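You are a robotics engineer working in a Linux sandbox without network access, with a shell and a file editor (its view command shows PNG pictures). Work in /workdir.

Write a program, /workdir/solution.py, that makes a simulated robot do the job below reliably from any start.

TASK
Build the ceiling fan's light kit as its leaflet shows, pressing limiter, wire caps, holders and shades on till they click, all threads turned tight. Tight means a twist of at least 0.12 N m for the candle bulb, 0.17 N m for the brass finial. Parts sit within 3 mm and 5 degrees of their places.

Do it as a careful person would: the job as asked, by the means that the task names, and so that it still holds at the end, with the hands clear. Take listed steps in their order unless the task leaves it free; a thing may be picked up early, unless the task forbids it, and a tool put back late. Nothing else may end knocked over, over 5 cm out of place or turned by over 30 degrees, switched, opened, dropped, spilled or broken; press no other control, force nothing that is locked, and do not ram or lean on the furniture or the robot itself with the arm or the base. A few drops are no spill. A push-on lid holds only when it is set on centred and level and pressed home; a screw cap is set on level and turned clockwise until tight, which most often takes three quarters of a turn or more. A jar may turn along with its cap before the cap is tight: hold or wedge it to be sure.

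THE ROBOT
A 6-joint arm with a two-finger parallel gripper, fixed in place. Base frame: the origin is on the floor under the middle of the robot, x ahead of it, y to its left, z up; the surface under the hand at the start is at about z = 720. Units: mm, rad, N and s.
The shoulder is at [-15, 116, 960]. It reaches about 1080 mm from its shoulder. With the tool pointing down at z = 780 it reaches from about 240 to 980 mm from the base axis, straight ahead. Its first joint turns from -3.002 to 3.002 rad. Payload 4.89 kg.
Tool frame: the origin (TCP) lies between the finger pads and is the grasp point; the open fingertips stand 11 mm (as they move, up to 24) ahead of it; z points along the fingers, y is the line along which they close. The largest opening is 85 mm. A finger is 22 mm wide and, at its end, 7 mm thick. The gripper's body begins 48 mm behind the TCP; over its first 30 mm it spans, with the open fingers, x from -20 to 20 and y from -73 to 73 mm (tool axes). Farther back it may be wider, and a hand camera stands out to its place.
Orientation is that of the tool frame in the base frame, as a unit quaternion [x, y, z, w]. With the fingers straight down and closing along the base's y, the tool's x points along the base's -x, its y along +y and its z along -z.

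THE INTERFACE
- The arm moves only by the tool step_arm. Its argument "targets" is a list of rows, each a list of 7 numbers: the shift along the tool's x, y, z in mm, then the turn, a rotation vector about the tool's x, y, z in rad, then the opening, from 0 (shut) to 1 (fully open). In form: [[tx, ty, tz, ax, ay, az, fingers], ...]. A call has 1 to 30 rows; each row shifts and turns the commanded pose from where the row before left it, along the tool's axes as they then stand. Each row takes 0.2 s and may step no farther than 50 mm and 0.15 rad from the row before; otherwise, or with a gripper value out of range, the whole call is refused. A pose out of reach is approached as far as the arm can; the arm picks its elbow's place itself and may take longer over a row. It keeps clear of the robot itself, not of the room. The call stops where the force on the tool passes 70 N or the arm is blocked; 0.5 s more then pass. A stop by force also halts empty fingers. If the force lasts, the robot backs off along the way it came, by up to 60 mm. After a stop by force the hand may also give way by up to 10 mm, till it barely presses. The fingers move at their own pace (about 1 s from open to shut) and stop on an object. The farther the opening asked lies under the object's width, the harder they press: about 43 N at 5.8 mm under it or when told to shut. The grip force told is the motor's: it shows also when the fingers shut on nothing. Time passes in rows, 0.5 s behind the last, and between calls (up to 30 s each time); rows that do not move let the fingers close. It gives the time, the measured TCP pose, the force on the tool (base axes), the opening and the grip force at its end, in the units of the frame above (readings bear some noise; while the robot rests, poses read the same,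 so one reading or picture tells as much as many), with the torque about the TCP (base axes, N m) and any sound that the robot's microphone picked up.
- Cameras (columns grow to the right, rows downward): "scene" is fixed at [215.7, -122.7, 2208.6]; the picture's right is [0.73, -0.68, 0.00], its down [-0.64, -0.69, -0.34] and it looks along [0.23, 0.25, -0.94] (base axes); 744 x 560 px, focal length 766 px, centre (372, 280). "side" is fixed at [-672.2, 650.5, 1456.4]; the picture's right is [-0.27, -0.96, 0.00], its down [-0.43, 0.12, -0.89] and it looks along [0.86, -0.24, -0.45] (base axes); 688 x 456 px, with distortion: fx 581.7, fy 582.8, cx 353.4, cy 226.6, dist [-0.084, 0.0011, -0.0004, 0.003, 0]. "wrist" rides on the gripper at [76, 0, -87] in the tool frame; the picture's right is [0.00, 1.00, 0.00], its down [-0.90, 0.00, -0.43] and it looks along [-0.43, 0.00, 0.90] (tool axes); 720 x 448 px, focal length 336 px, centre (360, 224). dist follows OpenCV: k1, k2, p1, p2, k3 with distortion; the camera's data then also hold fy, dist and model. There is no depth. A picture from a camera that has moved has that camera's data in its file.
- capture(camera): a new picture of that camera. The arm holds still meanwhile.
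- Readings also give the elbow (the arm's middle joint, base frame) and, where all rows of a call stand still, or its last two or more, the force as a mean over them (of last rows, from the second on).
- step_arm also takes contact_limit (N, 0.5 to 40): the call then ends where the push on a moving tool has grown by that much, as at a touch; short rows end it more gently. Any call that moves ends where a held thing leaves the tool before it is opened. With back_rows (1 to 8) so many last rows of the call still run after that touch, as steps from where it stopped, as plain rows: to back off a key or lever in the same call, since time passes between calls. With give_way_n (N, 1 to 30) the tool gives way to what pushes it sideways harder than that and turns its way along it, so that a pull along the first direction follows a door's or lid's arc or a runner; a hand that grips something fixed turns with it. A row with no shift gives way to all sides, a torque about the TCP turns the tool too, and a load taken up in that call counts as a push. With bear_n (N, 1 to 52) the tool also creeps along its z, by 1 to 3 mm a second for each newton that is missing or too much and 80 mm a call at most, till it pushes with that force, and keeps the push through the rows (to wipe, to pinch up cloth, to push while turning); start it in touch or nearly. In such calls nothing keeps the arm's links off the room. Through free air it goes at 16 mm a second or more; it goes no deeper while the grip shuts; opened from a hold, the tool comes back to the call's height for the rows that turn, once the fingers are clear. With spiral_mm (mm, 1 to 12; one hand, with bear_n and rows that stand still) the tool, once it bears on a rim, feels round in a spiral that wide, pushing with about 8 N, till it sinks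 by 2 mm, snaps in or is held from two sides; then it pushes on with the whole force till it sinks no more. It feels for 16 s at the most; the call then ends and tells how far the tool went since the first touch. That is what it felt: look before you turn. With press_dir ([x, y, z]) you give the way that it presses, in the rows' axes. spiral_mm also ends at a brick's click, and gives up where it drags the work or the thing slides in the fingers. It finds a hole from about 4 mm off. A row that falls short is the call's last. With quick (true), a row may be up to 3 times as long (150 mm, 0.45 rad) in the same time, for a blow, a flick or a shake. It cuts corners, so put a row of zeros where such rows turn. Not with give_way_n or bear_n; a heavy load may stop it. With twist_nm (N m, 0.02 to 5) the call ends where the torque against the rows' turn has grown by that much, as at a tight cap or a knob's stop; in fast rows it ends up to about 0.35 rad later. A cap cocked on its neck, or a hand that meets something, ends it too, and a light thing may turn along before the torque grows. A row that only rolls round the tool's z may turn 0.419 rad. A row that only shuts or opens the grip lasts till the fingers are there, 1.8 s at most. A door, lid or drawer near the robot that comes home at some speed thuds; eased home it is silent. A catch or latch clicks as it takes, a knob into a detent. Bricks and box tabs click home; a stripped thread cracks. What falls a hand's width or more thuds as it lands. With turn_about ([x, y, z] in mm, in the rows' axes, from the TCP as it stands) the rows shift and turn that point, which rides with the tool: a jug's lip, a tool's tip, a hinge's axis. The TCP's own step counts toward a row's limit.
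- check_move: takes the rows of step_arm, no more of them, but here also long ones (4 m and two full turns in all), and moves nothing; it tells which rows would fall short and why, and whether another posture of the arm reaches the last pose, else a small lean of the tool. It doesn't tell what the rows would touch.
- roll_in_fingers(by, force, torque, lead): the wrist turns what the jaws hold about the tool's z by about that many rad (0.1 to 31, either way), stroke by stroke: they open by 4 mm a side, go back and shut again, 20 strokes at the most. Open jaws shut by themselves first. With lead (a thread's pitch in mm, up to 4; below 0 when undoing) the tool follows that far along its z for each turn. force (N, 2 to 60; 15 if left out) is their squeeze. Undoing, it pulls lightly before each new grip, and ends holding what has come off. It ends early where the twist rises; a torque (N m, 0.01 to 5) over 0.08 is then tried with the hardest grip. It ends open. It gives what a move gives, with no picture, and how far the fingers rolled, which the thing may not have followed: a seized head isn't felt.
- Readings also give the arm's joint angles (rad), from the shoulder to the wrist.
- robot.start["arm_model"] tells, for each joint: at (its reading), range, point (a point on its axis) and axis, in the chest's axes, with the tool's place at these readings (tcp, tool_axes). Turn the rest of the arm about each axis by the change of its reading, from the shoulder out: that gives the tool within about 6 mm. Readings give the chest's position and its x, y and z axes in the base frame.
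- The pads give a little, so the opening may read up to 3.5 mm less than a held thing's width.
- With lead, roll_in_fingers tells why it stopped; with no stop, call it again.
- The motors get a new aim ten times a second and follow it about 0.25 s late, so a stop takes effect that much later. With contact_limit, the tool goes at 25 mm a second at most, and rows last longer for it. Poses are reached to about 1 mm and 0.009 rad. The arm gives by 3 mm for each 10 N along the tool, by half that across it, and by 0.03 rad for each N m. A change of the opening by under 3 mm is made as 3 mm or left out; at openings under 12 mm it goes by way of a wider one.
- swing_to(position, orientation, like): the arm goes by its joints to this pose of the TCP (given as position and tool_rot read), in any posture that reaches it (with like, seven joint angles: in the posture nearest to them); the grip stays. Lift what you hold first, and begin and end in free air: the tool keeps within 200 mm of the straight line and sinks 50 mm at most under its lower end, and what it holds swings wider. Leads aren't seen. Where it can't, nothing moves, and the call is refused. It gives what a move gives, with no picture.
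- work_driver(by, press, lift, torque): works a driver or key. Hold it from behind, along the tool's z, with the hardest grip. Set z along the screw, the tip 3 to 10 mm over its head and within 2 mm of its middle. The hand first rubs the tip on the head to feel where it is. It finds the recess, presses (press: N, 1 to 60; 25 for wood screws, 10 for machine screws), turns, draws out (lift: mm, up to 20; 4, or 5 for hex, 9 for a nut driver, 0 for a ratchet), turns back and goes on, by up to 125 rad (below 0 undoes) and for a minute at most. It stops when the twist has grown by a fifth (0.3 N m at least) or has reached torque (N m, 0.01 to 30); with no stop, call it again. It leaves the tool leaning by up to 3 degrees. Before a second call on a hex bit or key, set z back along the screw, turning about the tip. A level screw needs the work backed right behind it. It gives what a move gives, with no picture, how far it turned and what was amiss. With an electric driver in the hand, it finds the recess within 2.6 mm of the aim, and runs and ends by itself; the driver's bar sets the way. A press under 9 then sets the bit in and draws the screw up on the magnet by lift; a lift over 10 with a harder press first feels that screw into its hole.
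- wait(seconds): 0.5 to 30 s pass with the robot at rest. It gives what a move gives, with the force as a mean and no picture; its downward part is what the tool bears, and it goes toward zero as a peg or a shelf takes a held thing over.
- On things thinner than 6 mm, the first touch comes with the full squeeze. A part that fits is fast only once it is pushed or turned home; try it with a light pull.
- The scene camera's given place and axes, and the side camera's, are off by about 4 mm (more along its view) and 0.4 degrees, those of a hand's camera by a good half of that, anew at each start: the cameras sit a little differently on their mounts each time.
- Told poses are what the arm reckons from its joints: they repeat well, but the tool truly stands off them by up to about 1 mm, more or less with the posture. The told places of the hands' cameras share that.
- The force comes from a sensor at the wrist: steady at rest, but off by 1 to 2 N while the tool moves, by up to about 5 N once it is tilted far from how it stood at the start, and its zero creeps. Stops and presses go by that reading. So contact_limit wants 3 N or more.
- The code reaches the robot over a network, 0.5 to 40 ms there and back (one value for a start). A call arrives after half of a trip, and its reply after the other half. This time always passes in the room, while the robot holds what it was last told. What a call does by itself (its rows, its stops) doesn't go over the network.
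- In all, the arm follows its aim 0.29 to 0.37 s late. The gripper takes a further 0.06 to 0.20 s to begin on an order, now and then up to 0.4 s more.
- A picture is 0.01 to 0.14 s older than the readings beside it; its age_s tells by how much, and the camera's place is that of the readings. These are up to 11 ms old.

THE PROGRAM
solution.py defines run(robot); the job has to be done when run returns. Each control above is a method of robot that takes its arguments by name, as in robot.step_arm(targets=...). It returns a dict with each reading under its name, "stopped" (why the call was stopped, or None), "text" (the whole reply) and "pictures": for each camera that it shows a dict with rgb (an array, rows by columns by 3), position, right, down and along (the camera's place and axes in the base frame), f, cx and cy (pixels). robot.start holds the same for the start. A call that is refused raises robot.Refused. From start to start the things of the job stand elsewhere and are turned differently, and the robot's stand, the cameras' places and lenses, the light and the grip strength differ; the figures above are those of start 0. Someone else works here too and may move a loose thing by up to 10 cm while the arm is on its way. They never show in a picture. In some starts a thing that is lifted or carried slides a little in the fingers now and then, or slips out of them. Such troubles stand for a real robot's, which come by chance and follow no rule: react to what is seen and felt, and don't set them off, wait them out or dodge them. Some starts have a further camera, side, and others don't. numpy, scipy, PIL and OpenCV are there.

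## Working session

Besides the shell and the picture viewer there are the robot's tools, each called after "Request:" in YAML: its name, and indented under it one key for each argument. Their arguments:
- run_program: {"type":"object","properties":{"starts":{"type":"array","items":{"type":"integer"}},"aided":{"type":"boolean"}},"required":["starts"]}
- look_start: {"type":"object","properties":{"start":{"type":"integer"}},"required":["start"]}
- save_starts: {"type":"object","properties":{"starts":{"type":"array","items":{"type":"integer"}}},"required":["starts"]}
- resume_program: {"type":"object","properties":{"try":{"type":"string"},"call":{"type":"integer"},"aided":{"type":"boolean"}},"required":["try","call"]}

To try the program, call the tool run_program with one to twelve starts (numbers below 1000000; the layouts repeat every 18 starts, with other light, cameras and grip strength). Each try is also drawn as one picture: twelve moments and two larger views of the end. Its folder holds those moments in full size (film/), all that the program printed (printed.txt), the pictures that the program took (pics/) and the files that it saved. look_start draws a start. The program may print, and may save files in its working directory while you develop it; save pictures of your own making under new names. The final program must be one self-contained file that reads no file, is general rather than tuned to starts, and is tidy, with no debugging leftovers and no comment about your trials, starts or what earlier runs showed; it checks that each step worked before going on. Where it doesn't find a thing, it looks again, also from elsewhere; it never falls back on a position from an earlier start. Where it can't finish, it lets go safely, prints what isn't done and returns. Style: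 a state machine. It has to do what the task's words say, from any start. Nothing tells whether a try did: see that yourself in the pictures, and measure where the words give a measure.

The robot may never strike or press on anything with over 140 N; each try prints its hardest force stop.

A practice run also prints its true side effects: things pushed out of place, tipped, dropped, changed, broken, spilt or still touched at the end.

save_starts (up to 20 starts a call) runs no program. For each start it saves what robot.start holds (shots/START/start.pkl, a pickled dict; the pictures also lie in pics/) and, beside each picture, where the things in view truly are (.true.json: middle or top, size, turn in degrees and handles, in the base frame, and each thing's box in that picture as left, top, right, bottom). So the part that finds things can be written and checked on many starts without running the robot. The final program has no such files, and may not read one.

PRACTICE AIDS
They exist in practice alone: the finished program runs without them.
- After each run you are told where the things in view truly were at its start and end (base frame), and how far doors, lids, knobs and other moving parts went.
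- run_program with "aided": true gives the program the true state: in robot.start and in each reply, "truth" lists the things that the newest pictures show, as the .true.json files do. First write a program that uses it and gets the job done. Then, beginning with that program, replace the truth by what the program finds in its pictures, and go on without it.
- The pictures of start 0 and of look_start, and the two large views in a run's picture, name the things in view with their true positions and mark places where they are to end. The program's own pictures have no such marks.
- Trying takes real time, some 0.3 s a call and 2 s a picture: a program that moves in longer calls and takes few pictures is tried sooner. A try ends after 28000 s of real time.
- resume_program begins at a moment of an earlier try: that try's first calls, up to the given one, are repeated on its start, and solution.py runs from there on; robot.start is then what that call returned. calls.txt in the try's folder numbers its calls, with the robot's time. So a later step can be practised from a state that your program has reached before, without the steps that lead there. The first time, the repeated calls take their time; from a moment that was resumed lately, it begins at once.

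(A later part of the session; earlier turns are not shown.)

```bash
cd /workdir && ls -la . src dev runs && wc -l src/*
```

```text
.:
total 64
drwxr-xr-x 10 agent agent  4096 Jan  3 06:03 .
drwxr-xr-x 22 root  root   4096 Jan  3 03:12 ..
drwxr-xr-x  2 agent agent  4096 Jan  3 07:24 __pycache__
-rwxr-xr-x  1 agent agent   554 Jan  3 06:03 build.sh
drwxr-xr-x  2 agent agent  4096 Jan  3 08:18 dev
drwxr-xr-x  2 agent agent  4096 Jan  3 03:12 pics
drwxr-xr-x 41 agent agent  4096 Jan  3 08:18 runs
drwxr-xr-x 20 agent agent  4096 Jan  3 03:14 shots
-rw-r--r--  1 agent agent 10317 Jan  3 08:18 solution.py
drwxr-xr-x  2 agent agent  4096 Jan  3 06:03 src
drwxr-xr-x  3 agent agent  4096 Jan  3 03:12 start0
drwxr-xr-x  2 agent agent  4096 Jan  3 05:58 v

dev:
total 260
drwxr-xr-x  2 agent agent  4096 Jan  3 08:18 .
drwxr-xr-x 10 agent agent  4096 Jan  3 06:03 ..
-rw-r--r--  1 agent agent  2596 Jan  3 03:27 cal0.pkl
-rw-r--r--  1 agent agent  2062 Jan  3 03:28 cal0b.pkl
-rw-r--r--  1 agent agent  2116 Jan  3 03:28 cal0c.pkl
-rw-r--r--  1 agent agent  3220 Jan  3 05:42 cals.pkl
-rw-r--r--  1 agent agent  8053 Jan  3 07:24 debug.py
-rw-r--r--  1 agent agent  1997 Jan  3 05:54 dlib.py
-rw-r--r--  1 agent agent  1430 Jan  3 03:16 e1.py
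-rw-r--r--  1 agent agent   832 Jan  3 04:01 e10.py
-rw-r--r--  1 agent agent  1116 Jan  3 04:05 e11.py
-rw-r--r--  1 agent agent   893 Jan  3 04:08 e12.py
-rw-r--r--  1 agent agent  1316 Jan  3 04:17 e13.py
-rw-r--r--  1 agent agent   693 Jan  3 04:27 e14.py
-rw-r--r--  1 agent agent  1746 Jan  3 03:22 e2.py
-rw-r--r--  1 agent agent   945 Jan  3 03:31 e3.py
-rw-r--r--  1 agent agent  1726 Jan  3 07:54 e30.py
-rw-r--r--  1 agent agent  2479 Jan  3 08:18 e31.py
-rw-r--r--  1 agent agent  2139 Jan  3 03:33 e4.py
-rw-r--r--  1 agent agent  2499 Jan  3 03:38 e4lib.py
-rw-r--r--  1 agent agent   878 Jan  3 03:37 e5.py
-rw-r--r--  1 agent agent  1537 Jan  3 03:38 e6.py
-rw-r--r--  1 agent agent   513 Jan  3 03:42 e7.py
-rw-r--r--  1 agent agent   679 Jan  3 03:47 e8.py
-rw-r--r--  1 agent agent   488 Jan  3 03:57 e9.py
-rw-r--r--  1 agent agent  4881 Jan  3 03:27 geo_fit.py
-rw-r--r--  1 agent agent  2086 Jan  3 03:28 geo_fit2.py
-rw-r--r--  1 agent agent  2258 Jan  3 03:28 geo_fit3.py
-rw-r--r--  1 agent agent  5015 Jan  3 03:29 geo_parts.py
-rw-r--r--  1 agent agent  3573 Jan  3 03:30 geo_parts2.py
-rw-r--r--  1 agent agent  2888 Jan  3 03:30 geo_parts3.py
-rw-r--r--  1 agent agent   807 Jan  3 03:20 grid.py
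-rw-r--r--  1 agent agent  1077 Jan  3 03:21 kin.py
-rwxr-xr-x  1 agent agent   409 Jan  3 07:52 lg.sh
-rw-r--r--  1 agent agent   697 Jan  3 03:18 mont.py
-rw-r--r--  1 agent agent  1491 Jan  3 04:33 plotlay.py
-rw-r--r--  1 agent agent  1004 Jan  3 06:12 rl.py
-rw-r--r--  1 agent agent  2921 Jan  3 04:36 s1.py
-rw-r--r--  1 agent agent   298 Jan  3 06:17 sub.py
-rw-r--r--  1 agent agent   528 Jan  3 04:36 t1.py
-rw-r--r--  1 agent agent   909 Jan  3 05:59 t10.py
-rw-r--r--  1 agent agent   412 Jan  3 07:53 t11.py
-rw-r--r--  1 agent agent   797 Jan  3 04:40 t2.py
-rw-r--r--  1 agent agent   148 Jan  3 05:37 t3.py
-rw-r--r--  1 agent agent   679 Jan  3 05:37 t4.py
-rw-r--r--  1 agent agent   957 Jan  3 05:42 t5.py
-rw-r--r--  1 agent agent  1050 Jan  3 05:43 t6.py
-rw-r--r--  1 agent agent  1459 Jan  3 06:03 t7.py
-rw-r--r--  1 agent agent  1235 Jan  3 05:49 t8.py
-rw-r--r--  1 agent agent  2713 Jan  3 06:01 t9.py
-rw-r--r--  1 agent agent  3250 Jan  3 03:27 vis.py
-rw-r--r--  1 agent agent 32786 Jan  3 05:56 worlds.pkl
-rw-r--r--  1 agent agent     9 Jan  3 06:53 x.py
-rw-r--r--  1 agent agent  2621 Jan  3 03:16 xlib.py

runs:
total 164
drwxr-xr-x 41 agent agent 4096 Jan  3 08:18 .
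drwxr-xr-x 10 agent agent 4096 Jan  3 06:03 ..
drwxr-xr-x  3 agent agent 4096 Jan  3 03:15 002_start13
drwxr-xr-x  4 agent agent 4096 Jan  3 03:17 003_start0
drwxr-xr-x  4 agent agent 4096 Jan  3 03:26 004_start0
drwxr-xr-x  4 agent agent 4096 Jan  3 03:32 005_start1
drwxr-xr-x  4 agent agent 4096 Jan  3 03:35 006_start0
drwxr-xr-x  4 agent agent 4096 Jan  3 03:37 007_start0
drwxr-xr-x  4 agent agent 4096 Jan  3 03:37 008_start0
drwxr-xr-x  4 agent agent 4096 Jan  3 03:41 009_start0
drwxr-xr-x  4 agent agent 4096 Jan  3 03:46 010_start0
drwxr-xr-x  4 agent agent 4096 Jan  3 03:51 011_start0
drwxr-xr-x  4 agent agent 4096 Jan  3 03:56 012_start0
drwxr-xr-x  4 agent agent 4096 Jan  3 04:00 013_start0
drwxr-xr-x  4 agent agent 4096 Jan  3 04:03 014_start0
drwxr-xr-x  4 agent agent 4096 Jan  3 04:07 015_start0
drwxr-xr-x  4 agent agent 4096 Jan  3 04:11 016_start0
drwxr-xr-x  4 agent agent 4096 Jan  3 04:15 017_start0
drwxr-xr-x  4 agent agent 4096 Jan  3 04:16 018_start0
drwxr-xr-x  4 agent agent 4096 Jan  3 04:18 019_start0
drwxr-xr-x  4 agent agent 4096 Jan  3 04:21 020_start0
drwxr-xr-x  4 agent agent 4096 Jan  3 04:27 021_start0
drwxr-xr-x  4 agent agent 4096 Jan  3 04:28 022_start0
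drwxr-xr-x  4 agent agent 4096 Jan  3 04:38 023_start1
drwxr-xr-x  4 agent agent 4096 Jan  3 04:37 023_start2
drwxr-xr-x  4 agent agent 4096 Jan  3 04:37 023_start3
drwxr-xr-x  4 agent agent 4096 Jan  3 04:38 023_start4
drwxr-xr-x  4 agent agent 4096 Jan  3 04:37 023_start5
drwxr-xr-x  4 agent agent 4096 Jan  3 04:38 023_start6
drwxr-xr-x  4 agent agent 4096 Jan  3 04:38 023_start7
drwxr-xr-x  4 agent agent 4096 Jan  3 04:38 023_start8
drwxr-xr-x  4 agent agent 4096 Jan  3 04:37 023_start9
drwxr-xr-x  5 agent agent 4096 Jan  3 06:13 024_start0
drwxr-xr-x  5 agent agent 4096 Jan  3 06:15 025_start0
drwxr-xr-x  5 agent agent 4096 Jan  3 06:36 026_start0
drwxr-xr-x  5 agent agent 4096 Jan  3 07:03 027_start0
drwxr-xr-x  4 agent agent 4096 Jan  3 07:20 028_start0
drwxr-xr-x  4 agent agent 4096 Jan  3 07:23 029_start0
drwxr-xr-x  5 agent agent 4096 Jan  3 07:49 030_start0
drwxr-xr-x  4 agent agent 4096 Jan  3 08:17 031_start0
drwxr-xr-x  4 agent agent 4096 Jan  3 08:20 032_start0

src:
total 108
drwxr-xr-x  2 agent agent  4096 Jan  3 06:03 .
drwxr-xr-x 10 agent agent  4096 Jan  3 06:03 ..
-rw-r--r--  1 agent agent  7825 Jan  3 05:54 10_frames.py
-rw-r--r--  1 agent agent  8040 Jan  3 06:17 20_shapes.py
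-rw-r--r--  1 agent agent  8487 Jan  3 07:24 25_kit.py
-rw-r--r--  1 agent agent 10008 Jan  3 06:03 30_vision.py
-rw-r--r--  1 agent agent  6783 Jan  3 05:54 35_search.py
-rw-r--r--  1 agent agent  7653 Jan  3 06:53 40_world.py
-rw-r--r--  1 agent agent 15438 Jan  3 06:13 50_planner.py
-rw-r--r--  1 agent agent  9045 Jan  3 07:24 60_operator.py
-rw-r--r--  1 agent agent 15369 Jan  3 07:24 70_job.py
  219 src/10_frames.py
  165 src/20_shapes.py
  184 src/25_kit.py
  205 src/30_vision.py
  131 src/35_search.py
  168 src/40_world.py
  284 src/50_planner.py
  198 src/60_operator.py
  326 src/70_job.py
 1880 total
```

```bash
cd /workdir && cat src/10_frames.py src/20_shapes.py
```

```text
"""Builds the light kit of a ceiling fan in the order of its leaflet.

All things are found and measured with the wrist camera, by fitting shape models to the edges in its
pictures. Lengths are in mm, angles in rad, and poses are 4 x 4 matrices in the base frame.
"""
import functools
import itertools
from dataclasses import dataclass, field

import cv2
import numpy as np
from scipy import ndimage
from scipy.spatial.transform import Rotation


class Setback(Exception):
    """A step did not work; the state machine decides how to go on."""


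# ---------------------------------------------------------------------------------------------- frames

EX, EY, UP = np.eye(3)
DEG = np.pi / 180


def norm(v):
    return np.linalg.norm(v, axis=-1)


def unit(v):
    v = np.asarray(v, float)
    return v / np.maximum(norm(v), 1e-9)[..., None]


def heading(angle):
    return np.array([np.cos(angle), np.sin(angle), 0.0])


def bearing(v):
    return np.arctan2(v[1], v[0])


def spin(vector):
    return Rotation.from_rotvec(vector).as_matrix()


def axes(z, x):
    """The rotation with this z axis whose x axis lies nearest to x."""
    z = unit(z)
    x = unit(x - z * (x @ z))
    return np.column_stack([x, np.cross(z, x), z])


def frame(origin=(0, 0, 0), rotation=np.eye(3)):
    pose = np.eye(4)
    pose[:3, :3], pose[:3, 3] = rotation, origin
    return pose


def inverse(pose):
    return frame(-pose[:3, :3].T @ pose[:3, 3], pose[:3, :3].T)


def apply(pose, points):
    return points @ pose[:3, :3].T + pose[:3, 3]


def shifted(pose, by):
    return frame(pose[:3, 3] + by, pose[:3, :3])


def yawed(angle, origin=(0, 0, 0)):
    return frame(origin, spin(UP * angle))


def nudged(pose, change):
    """The pose after a shift and a turn about its own origin, both along the outer axes."""
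    return frame(pose[:3, 3] + change[:3], spin(change[3:]) @ pose[:3, :3])


def difference(pose, other):
    """The change that nudges the one pose into the other."""
    turn = Rotation.from_matrix(other[:3, :3] @ pose[:3, :3].T).as_rotvec()
    return np.concatenate([other[:3, 3] - pose[:3, 3], turn])


def between(pose, other, step, turn_step=0.14):
    """Evenly spaced poses after the one, up to the other."""
    change = difference(pose, other)
    count = int(max(norm(change[:3]) / step, norm(change[3:]) / turn_step)) + 1
    return [nudged(pose, change * k / count) for k in range(1, count + 1)]


def all_round(count):
    return np.arange(count) * 2 * np.pi / count


def angle_between(a, b):
    return np.arccos(np.clip(unit(a) @ unit(b), -1, 1))


# ------------------------------------------------------------------------------------------ kinematics

SHOULDER = np.array([60.0, 0.0, 960.0])
UPPER_ARM, FOREARM, SIDE_STEP, WRIST, HAND = 425.0, 392.0, 134.0, 100.0, 242.1
NEAREST = 280.0
JOINT_LOW = np.array([-2.9, -1.6, 0.16, -1.08, 0.35, -2.98])
JOINT_HIGH = np.array([2.9, 1.9, 2.8, 4.69, 2.79, 2.98])


def arm_plane(swing):
    """The outward and the sideward direction of the arm at this angle of its first joint."""
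    zero = np.zeros_like(swing)
    return np.stack([np.cos(swing), np.sin(swing), zero], -1), np.stack([-np.sin(swing), np.cos(swing), zero], -1)


def pitched(out, angle):
    return np.sin(angle)[..., None] * out + np.cos(angle)[..., None] * UP


def tool_at(joints):
    swing, lift, elbow, pitch, yaw, roll = joints
    out, side = arm_plane(swing)
    link = lift + elbow - pitch + np.pi / 2
    z = pitched(out, link + np.pi / 2) * np.sin(yaw) + side * np.cos(yaw)
    back = -pitched(out, link)
    end = SHOULDER + UPPER_ARM * pitched(out, lift) + FOREARM * pitched(out, lift + elbow) + SIDE_STEP * side
    return frame(end - WRIST * back + HAND * z, axes(z, back * np.cos(roll) + np.cross(z, back) * np.sin(roll)))


def solve_arm(tools):
    """Joint angles for a stack of tool poses, whether they can be taken, and balls (centre, radius) round the links."""
    tools = np.asarray(tools)
    x, z = tools[:, :3, 0], tools[:, :3, 2]
    centre = tools[:, :3, 3] - HAND * z - SHOULDER
    radius = norm(centre[:, :2])
    swing = np.arctan2(centre[:, 1], centre[:, 0]) - np.arcsin(SIDE_STEP / np.maximum(radius, SIDE_STEP))
    out, side = arm_plane(swing)
    link = np.arctan2((z * out).sum(1), z[:, 2]) % (2 * np.pi) - np.pi / 2
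    along = pitched(out, link)
    end = centre - WRIST * along
    far, high = (end * out).sum(1), end[:, 2]
    cosine = (far ** 2 + high ** 2 - UPPER_ARM ** 2 - FOREARM ** 2) / (2 * UPPER_ARM * FOREARM)
    elbow = np.arccos(np.clip(cosine, -1, 1))
    lift = np.arctan2(far, high) - np.arctan2(FOREARM * np.sin(elbow), UPPER_ARM + FOREARM * np.cos(elbow))
    roll = np.arctan2((x * np.cross(z, -along)).sum(1), -(x * along).sum(1))
    yaw = np.arccos(np.clip((z * side).sum(1), -1, 1))
    joints = np.stack([swing, lift, elbow, lift + elbow + np.pi / 2 - link, yaw, roll], -1)
    possible = (radius > NEAREST) & ((joints > JOINT_LOW) & (joints < JOINT_HIGH)).all(1)
    knee, first = UPPER_ARM * pitched(out, lift), end - SIDE_STEP * side
    balls = [knee + (first - knee) * share for share in (0.0, 0.2, 0.4, 0.55, 0.7, 0.85)]
    balls += [knee + 138 * side] + [first + side * k for k in (-20, 25, 75)]
    balls += [end + along * k for k in (-25, 10, 50)] + [centre + z * k for k in (-25, 10, 50, 85)]
    radii = np.array([65, 52, 48, 46, 46, 46, 65] + [48] * 9 + [44], float)
    return joints, possible, np.stack(balls, 1) + SHOULDER, radii


def outward(pose):
    return unit((pose[:3, 3] - SHOULDER) * (1, 1, 0))


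FULL_OPENING = 85.0


def tip_ahead(opening):
    """How far the fingertips stand ahead of the TCP; they swing forward as they close."""
    return np.sqrt(57.3 ** 2 - (opening / 2 - 5.7) ** 2) - 32.9


# ------------------------------------------------------------------------------------------ arm driver

def tool_pose(reading):
    return frame(reading["position"], Rotation.from_quat(reading["tool_rot"]).as_matrix())


class Arm:
    """Moves the tool through absolute poses and keeps track of the pose that the robot aims at."""

    def __init__(self, robot):
        self.robot = robot
        self.reading = robot.start
        self.pose = self.aim = tool_pose(robot.start)
        self.width = min(robot.start["opening"], FULL_OPENING)
        self.clicks = 0

    @property
    def opening(self):
        return self.reading["opening"]

    def take(self, reading, yielded):
        self.reading, self.pose = reading, tool_pose(reading)
        self.clicks += any(sound in reading["text"].partition("heard")[2] for sound in ("snap", "click"))
        error = difference(self.aim, self.pose)
        error[:3] *= 1.0 if yielded or norm(error[:3]) > 1.6 else 0.25
        error[3:] *= 1.0 if norm(error[3:]) > 0.016 else 0.1
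        self.aim = nudged(self.aim, error)

    def follow(self, poses, rest=0, **options):
        """Goes through the poses, one to a row. Returns why it was stopped, or None."""
        poses = list(poses)
        poses += [poses[-1] if poses else self.aim] * rest
        for first in range(0, len(poses), 30):
            rows = []
            for pose in poses[first:first + 30]:
                change = difference(np.eye(4), inverse(self.aim) @ pose)
                rows.append([float(value) for value in change] + [self.width / FULL_OPENING])
                self.aim = pose
            reading = self.robot.step_arm(targets=rows, **options)
            self.take(reading, bool(reading["stopped"]) or "bear_n" in options)
            if reading["stopped"]:
                return reading["stopped"]
        return None

    def go(self, pose, step=40.0, **options):
        return self.follow(between(self.aim, pose, step), **options)

    def grip(self, width):
        self.width = float(np.clip(width, 0, FULL_OPENING))
        self.follow([self.aim])


# ---------------------------------------------------------------------------------------------- shapes

class Lathe:
    """A solid of revolution round z. Its profile (r, z) runs with the material on the left."""

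    MARGIN = 40

    def __init__(self, profile, creases=()):
        self.profile = np.array(profile, float)
        self.start, self.run = self.profile[:-1], np.diff(self.profile, axis=0)
        self.normals = unit(self.run[:, ::-1] * (1, -1))
        self.creases = creases
        wide, self.low, high = self.profile[:, 0].max(), self.profile[:, 1].min(), self.profile[:, 1].max()
        self.centre, self.half = UP * (self.low + high) / 2, np.array([wide, wide, (high - self.low) / 2])
        self.radius = norm(self.half[1:])
        solid = np.zeros((int(2 * (high - self.low + 2 * self.MARGIN)), int(2 * (wide + self.MARGIN))), np.uint8)
        corners = (self.profile - (0, self.low - self.MARGIN)) * 2
        cv2.fillPoly(solid, [np.round(corners * 16).astype(np.int32)], 1, shift=4)
        self.gaps = (ndimage.distance_transform_edt(solid == 0) - ndimage.distance_transform_edt(solid)) / 2

    def edges(self, eye, spacing):
        """Points on the creases and outlines that face the eye, and their tangents."""
        points, tangents = [np.zeros((0, 3))], [np.zeros((0, 3))]
        for k, (r, z) in enumerate(self.start):
            if r > 0:
                turn = np.linspace(0, 2 * np.pi, max(8, int(2 * np.pi * r / spacing)), endpoint=False)
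                out, tangent = arm_plane(turn)
                facing = np.column_stack([out @ eye - r, np.full(len(turn), eye[2] - z)]) @ self.normals[[k - 1, k]].T > 0
                keep = facing.any(1) if k in self.creases else facing[:, 0] != facing[:, 1]
                points.append(out[keep] * r + UP * z)
                tangents.append(tangent[keep])
            (dr, dz), (nr, nz) = self.run[k], self.normals[k]
            cosine = (r - nz * (eye[2] - z) / nr) / max(norm(eye[:2]), 1e-6) if nr > 0.05 else 2
            if abs(cosine) < 1:
                count = max(1, int(np.hypot(dr, dz) / spacing))
                for side in (-1, 1):
                    out = heading(bearing(eye) + side * np.arccos(cosine))
                    line = out * dr + UP * dz
                    points.append(out * r + UP * z + np.outer((np.arange(count) + 0.5) / count, line))
                    tangents.append(np.tile(unit(line), (count, 1)))
        return np.concatenate(points), np.concatenate(tangents)

    def first_hit(self, eye, rays):
        """The share of each ray after which it meets the surface (infinite if it does not)."""
        (r, z), (dr, dz) = self.start.T, self.run.T
        dz = np.where(np.abs(dz) < 0.02, 0.02, dz)
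        slope, climb = dr / dz, rays[:, 2:]
        at_eye = r + slope * (eye[2] - z)
        a = (rays[:, :2] ** 2).sum(1, keepdims=True) - (slope * climb) ** 2
        b = (rays[:, :2] @ eye[:2])[:, None] - at_eye * slope * climb
        square = b * b - a * (eye[:2] @ eye[:2] - at_eye ** 2)
        root = np.sqrt(np.maximum(square, 0))
        shares = (-b + np.stack([root, -root])) / np.where(np.abs(a) < 1e-9, 1e-9, a)
        along = (eye[2] + shares * climb - z) / dz
        real = (square > 0) & (along >= 0) & (along <= 1) & (shares > 0)
        return np.where(real, shares, np.inf).min((0, 2))

    def distance(self, points):
        place = np.stack([points[:, 2] - self.low + self.MARGIN, norm(points[:, :2])], -1) * 2
        cell = np.clip(np.round(place), 0, np.array(self.gaps.shape) - 1).astype(int)
        beyond = np.maximum(norm(place - cell) - 1, 0) / 2
        return self.gaps[cell[:, 0], cell[:, 1]] + 0.7 * beyond

    def skin(self, spacing):
        """Points all over the surface."""
        rings = []
        for start, run in zip(self.start, self.run):
            for r, z in np.linspace(start, start + run, int(norm(run) / spacing) + 1, endpoint=False):
                turn = np.linspace(0, 2 * np.pi, int(2 * np.pi * r / spacing) + 1, endpoint=False)
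                rings.append(arm_plane(turn)[0] * r + UP * z)
        return np.concatenate(rings)


class Box:
    """A block between two corners."""

    def __init__(self, corner, opposite):
        self.centre = (np.array(corner, float) + opposite) / 2
        self.half = np.abs(np.array(opposite, float) - corner) / 2
        self.radius = norm(self.half)

    def edges(self, eye, spacing):
        points, tangents = [np.zeros((0, 3))], [np.zeros((0, 3))]
        eye = eye - self.centre
        for axis, first, second in itertools.product(range(3), (-1, 1), (-1, 1)):
            signs = np.roll([0, first, second], axis)
            if (signs * eye > self.half).any():
                count = max(1, int(2 * self.half[axis] / spacing))
                shares = np.outer((np.arange(count) + 0.5) * 2 / count - 1, np.eye(3)[axis])
                points.append(self.centre + (signs + shares) * self.half)
                tangents.append(np.tile(np.eye(3)[axis], (count, 1)))
        return np.concatenate(points), np.concatenate(tangents)

    def first_hit(self, eye, rays):
        rays = np.where(np.abs(rays) < 1e-9, 1e-9, rays)
        shares = np.stack([self.centre - self.half - eye, self.centre + self.half - eye])[:, None] / rays
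        enter, leave = shares.min(0).max(1), shares.max(0).min(1)
        return np.where((enter < leave) & (enter > 0), enter, np.inf)

    def distance(self, points):
        beyond = np.abs(points - self.centre) - self.half
        return norm(np.maximum(beyond, 0)) + np.minimum(beyond.max(1), 0)

    def skin(self, spacing):
        grid = np.array(list(itertools.product(*(np.linspace(-1, 1, int(2 * half / spacing) + 2) for half in self.half))))
        return self.centre + grid[np.abs(grid).max(1) == 1] * self.half


@dataclass(eq=False)
class Piece:
    """A shape at its place in a model. Only traced pieces are matched with the edges of a picture."""
    shape: object
    pose: np.ndarray = field(default_factory=frame)
    traced: bool = True


def untraced(corner, opposite):
    return Piece(Box(corner, opposite), traced=False)


def placed(pieces, pose):
    return [Piece(piece.shape, pose @ piece.pose, piece.traced) for piece in pieces]


def corners(piece):
    return apply(piece.pose, piece.shape.centre + piece.shape.half * list(itertools.product((-1, 1), repeat=3)))


def skin(pieces, spacing):
    return np.concatenate([apply(piece.pose, piece.shape.skin(spacing)) for piece in pieces])


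def beam(start, end, depth, width, across=EX):
    """An untraced block from one point to another."""
    line = np.subtract(end, start)
    block = Box((-width / 2, -depth / 2, 0), (width / 2, depth / 2, norm(line)))
    return Piece(block, frame(start, axes(line, across)), False)


def first_hits(pieces, eye, rays):
    """The share of each ray from the eye after which it meets one of the pieces."""
    shares, directions = np.full(len(rays), np.inf), unit(rays)
    for piece in pieces:
        centre = apply(piece.pose, piece.shape.centre) - eye
        near = centre @ centre - np.maximum(directions @ centre, 0) ** 2 < piece.shape.radius ** 2
        if near.any():
            rotation = piece.pose[:3, :3]
            hits = piece.shape.first_hit((eye - piece.pose[:3, 3]) @ rotation, rays[near] @ rotation)
            shares[near] = np.minimum(shares[near], hits)
    return shares


def distances(pieces, points, within):
    """How far each point lies from the nearest piece, looking no farther than within."""
    gaps = np.zeros(len(points)) + within
    low, high = points.min(0), points.max(0)
    for piece in pieces:
        centre = apply(piece.pose, piece.shape.centre)
        if norm(centre - np.clip(centre, low, high)) < piece.shape.radius + gaps.max():
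            near = ((points - centre) ** 2).sum(1) < (piece.shape.radius + np.maximum(gaps, 0)) ** 2
            if near.any():
                gaps[near] = np.minimum(gaps[near], piece.shape.distance(apply(inverse(piece.pose), points[near])))
    return gaps
```

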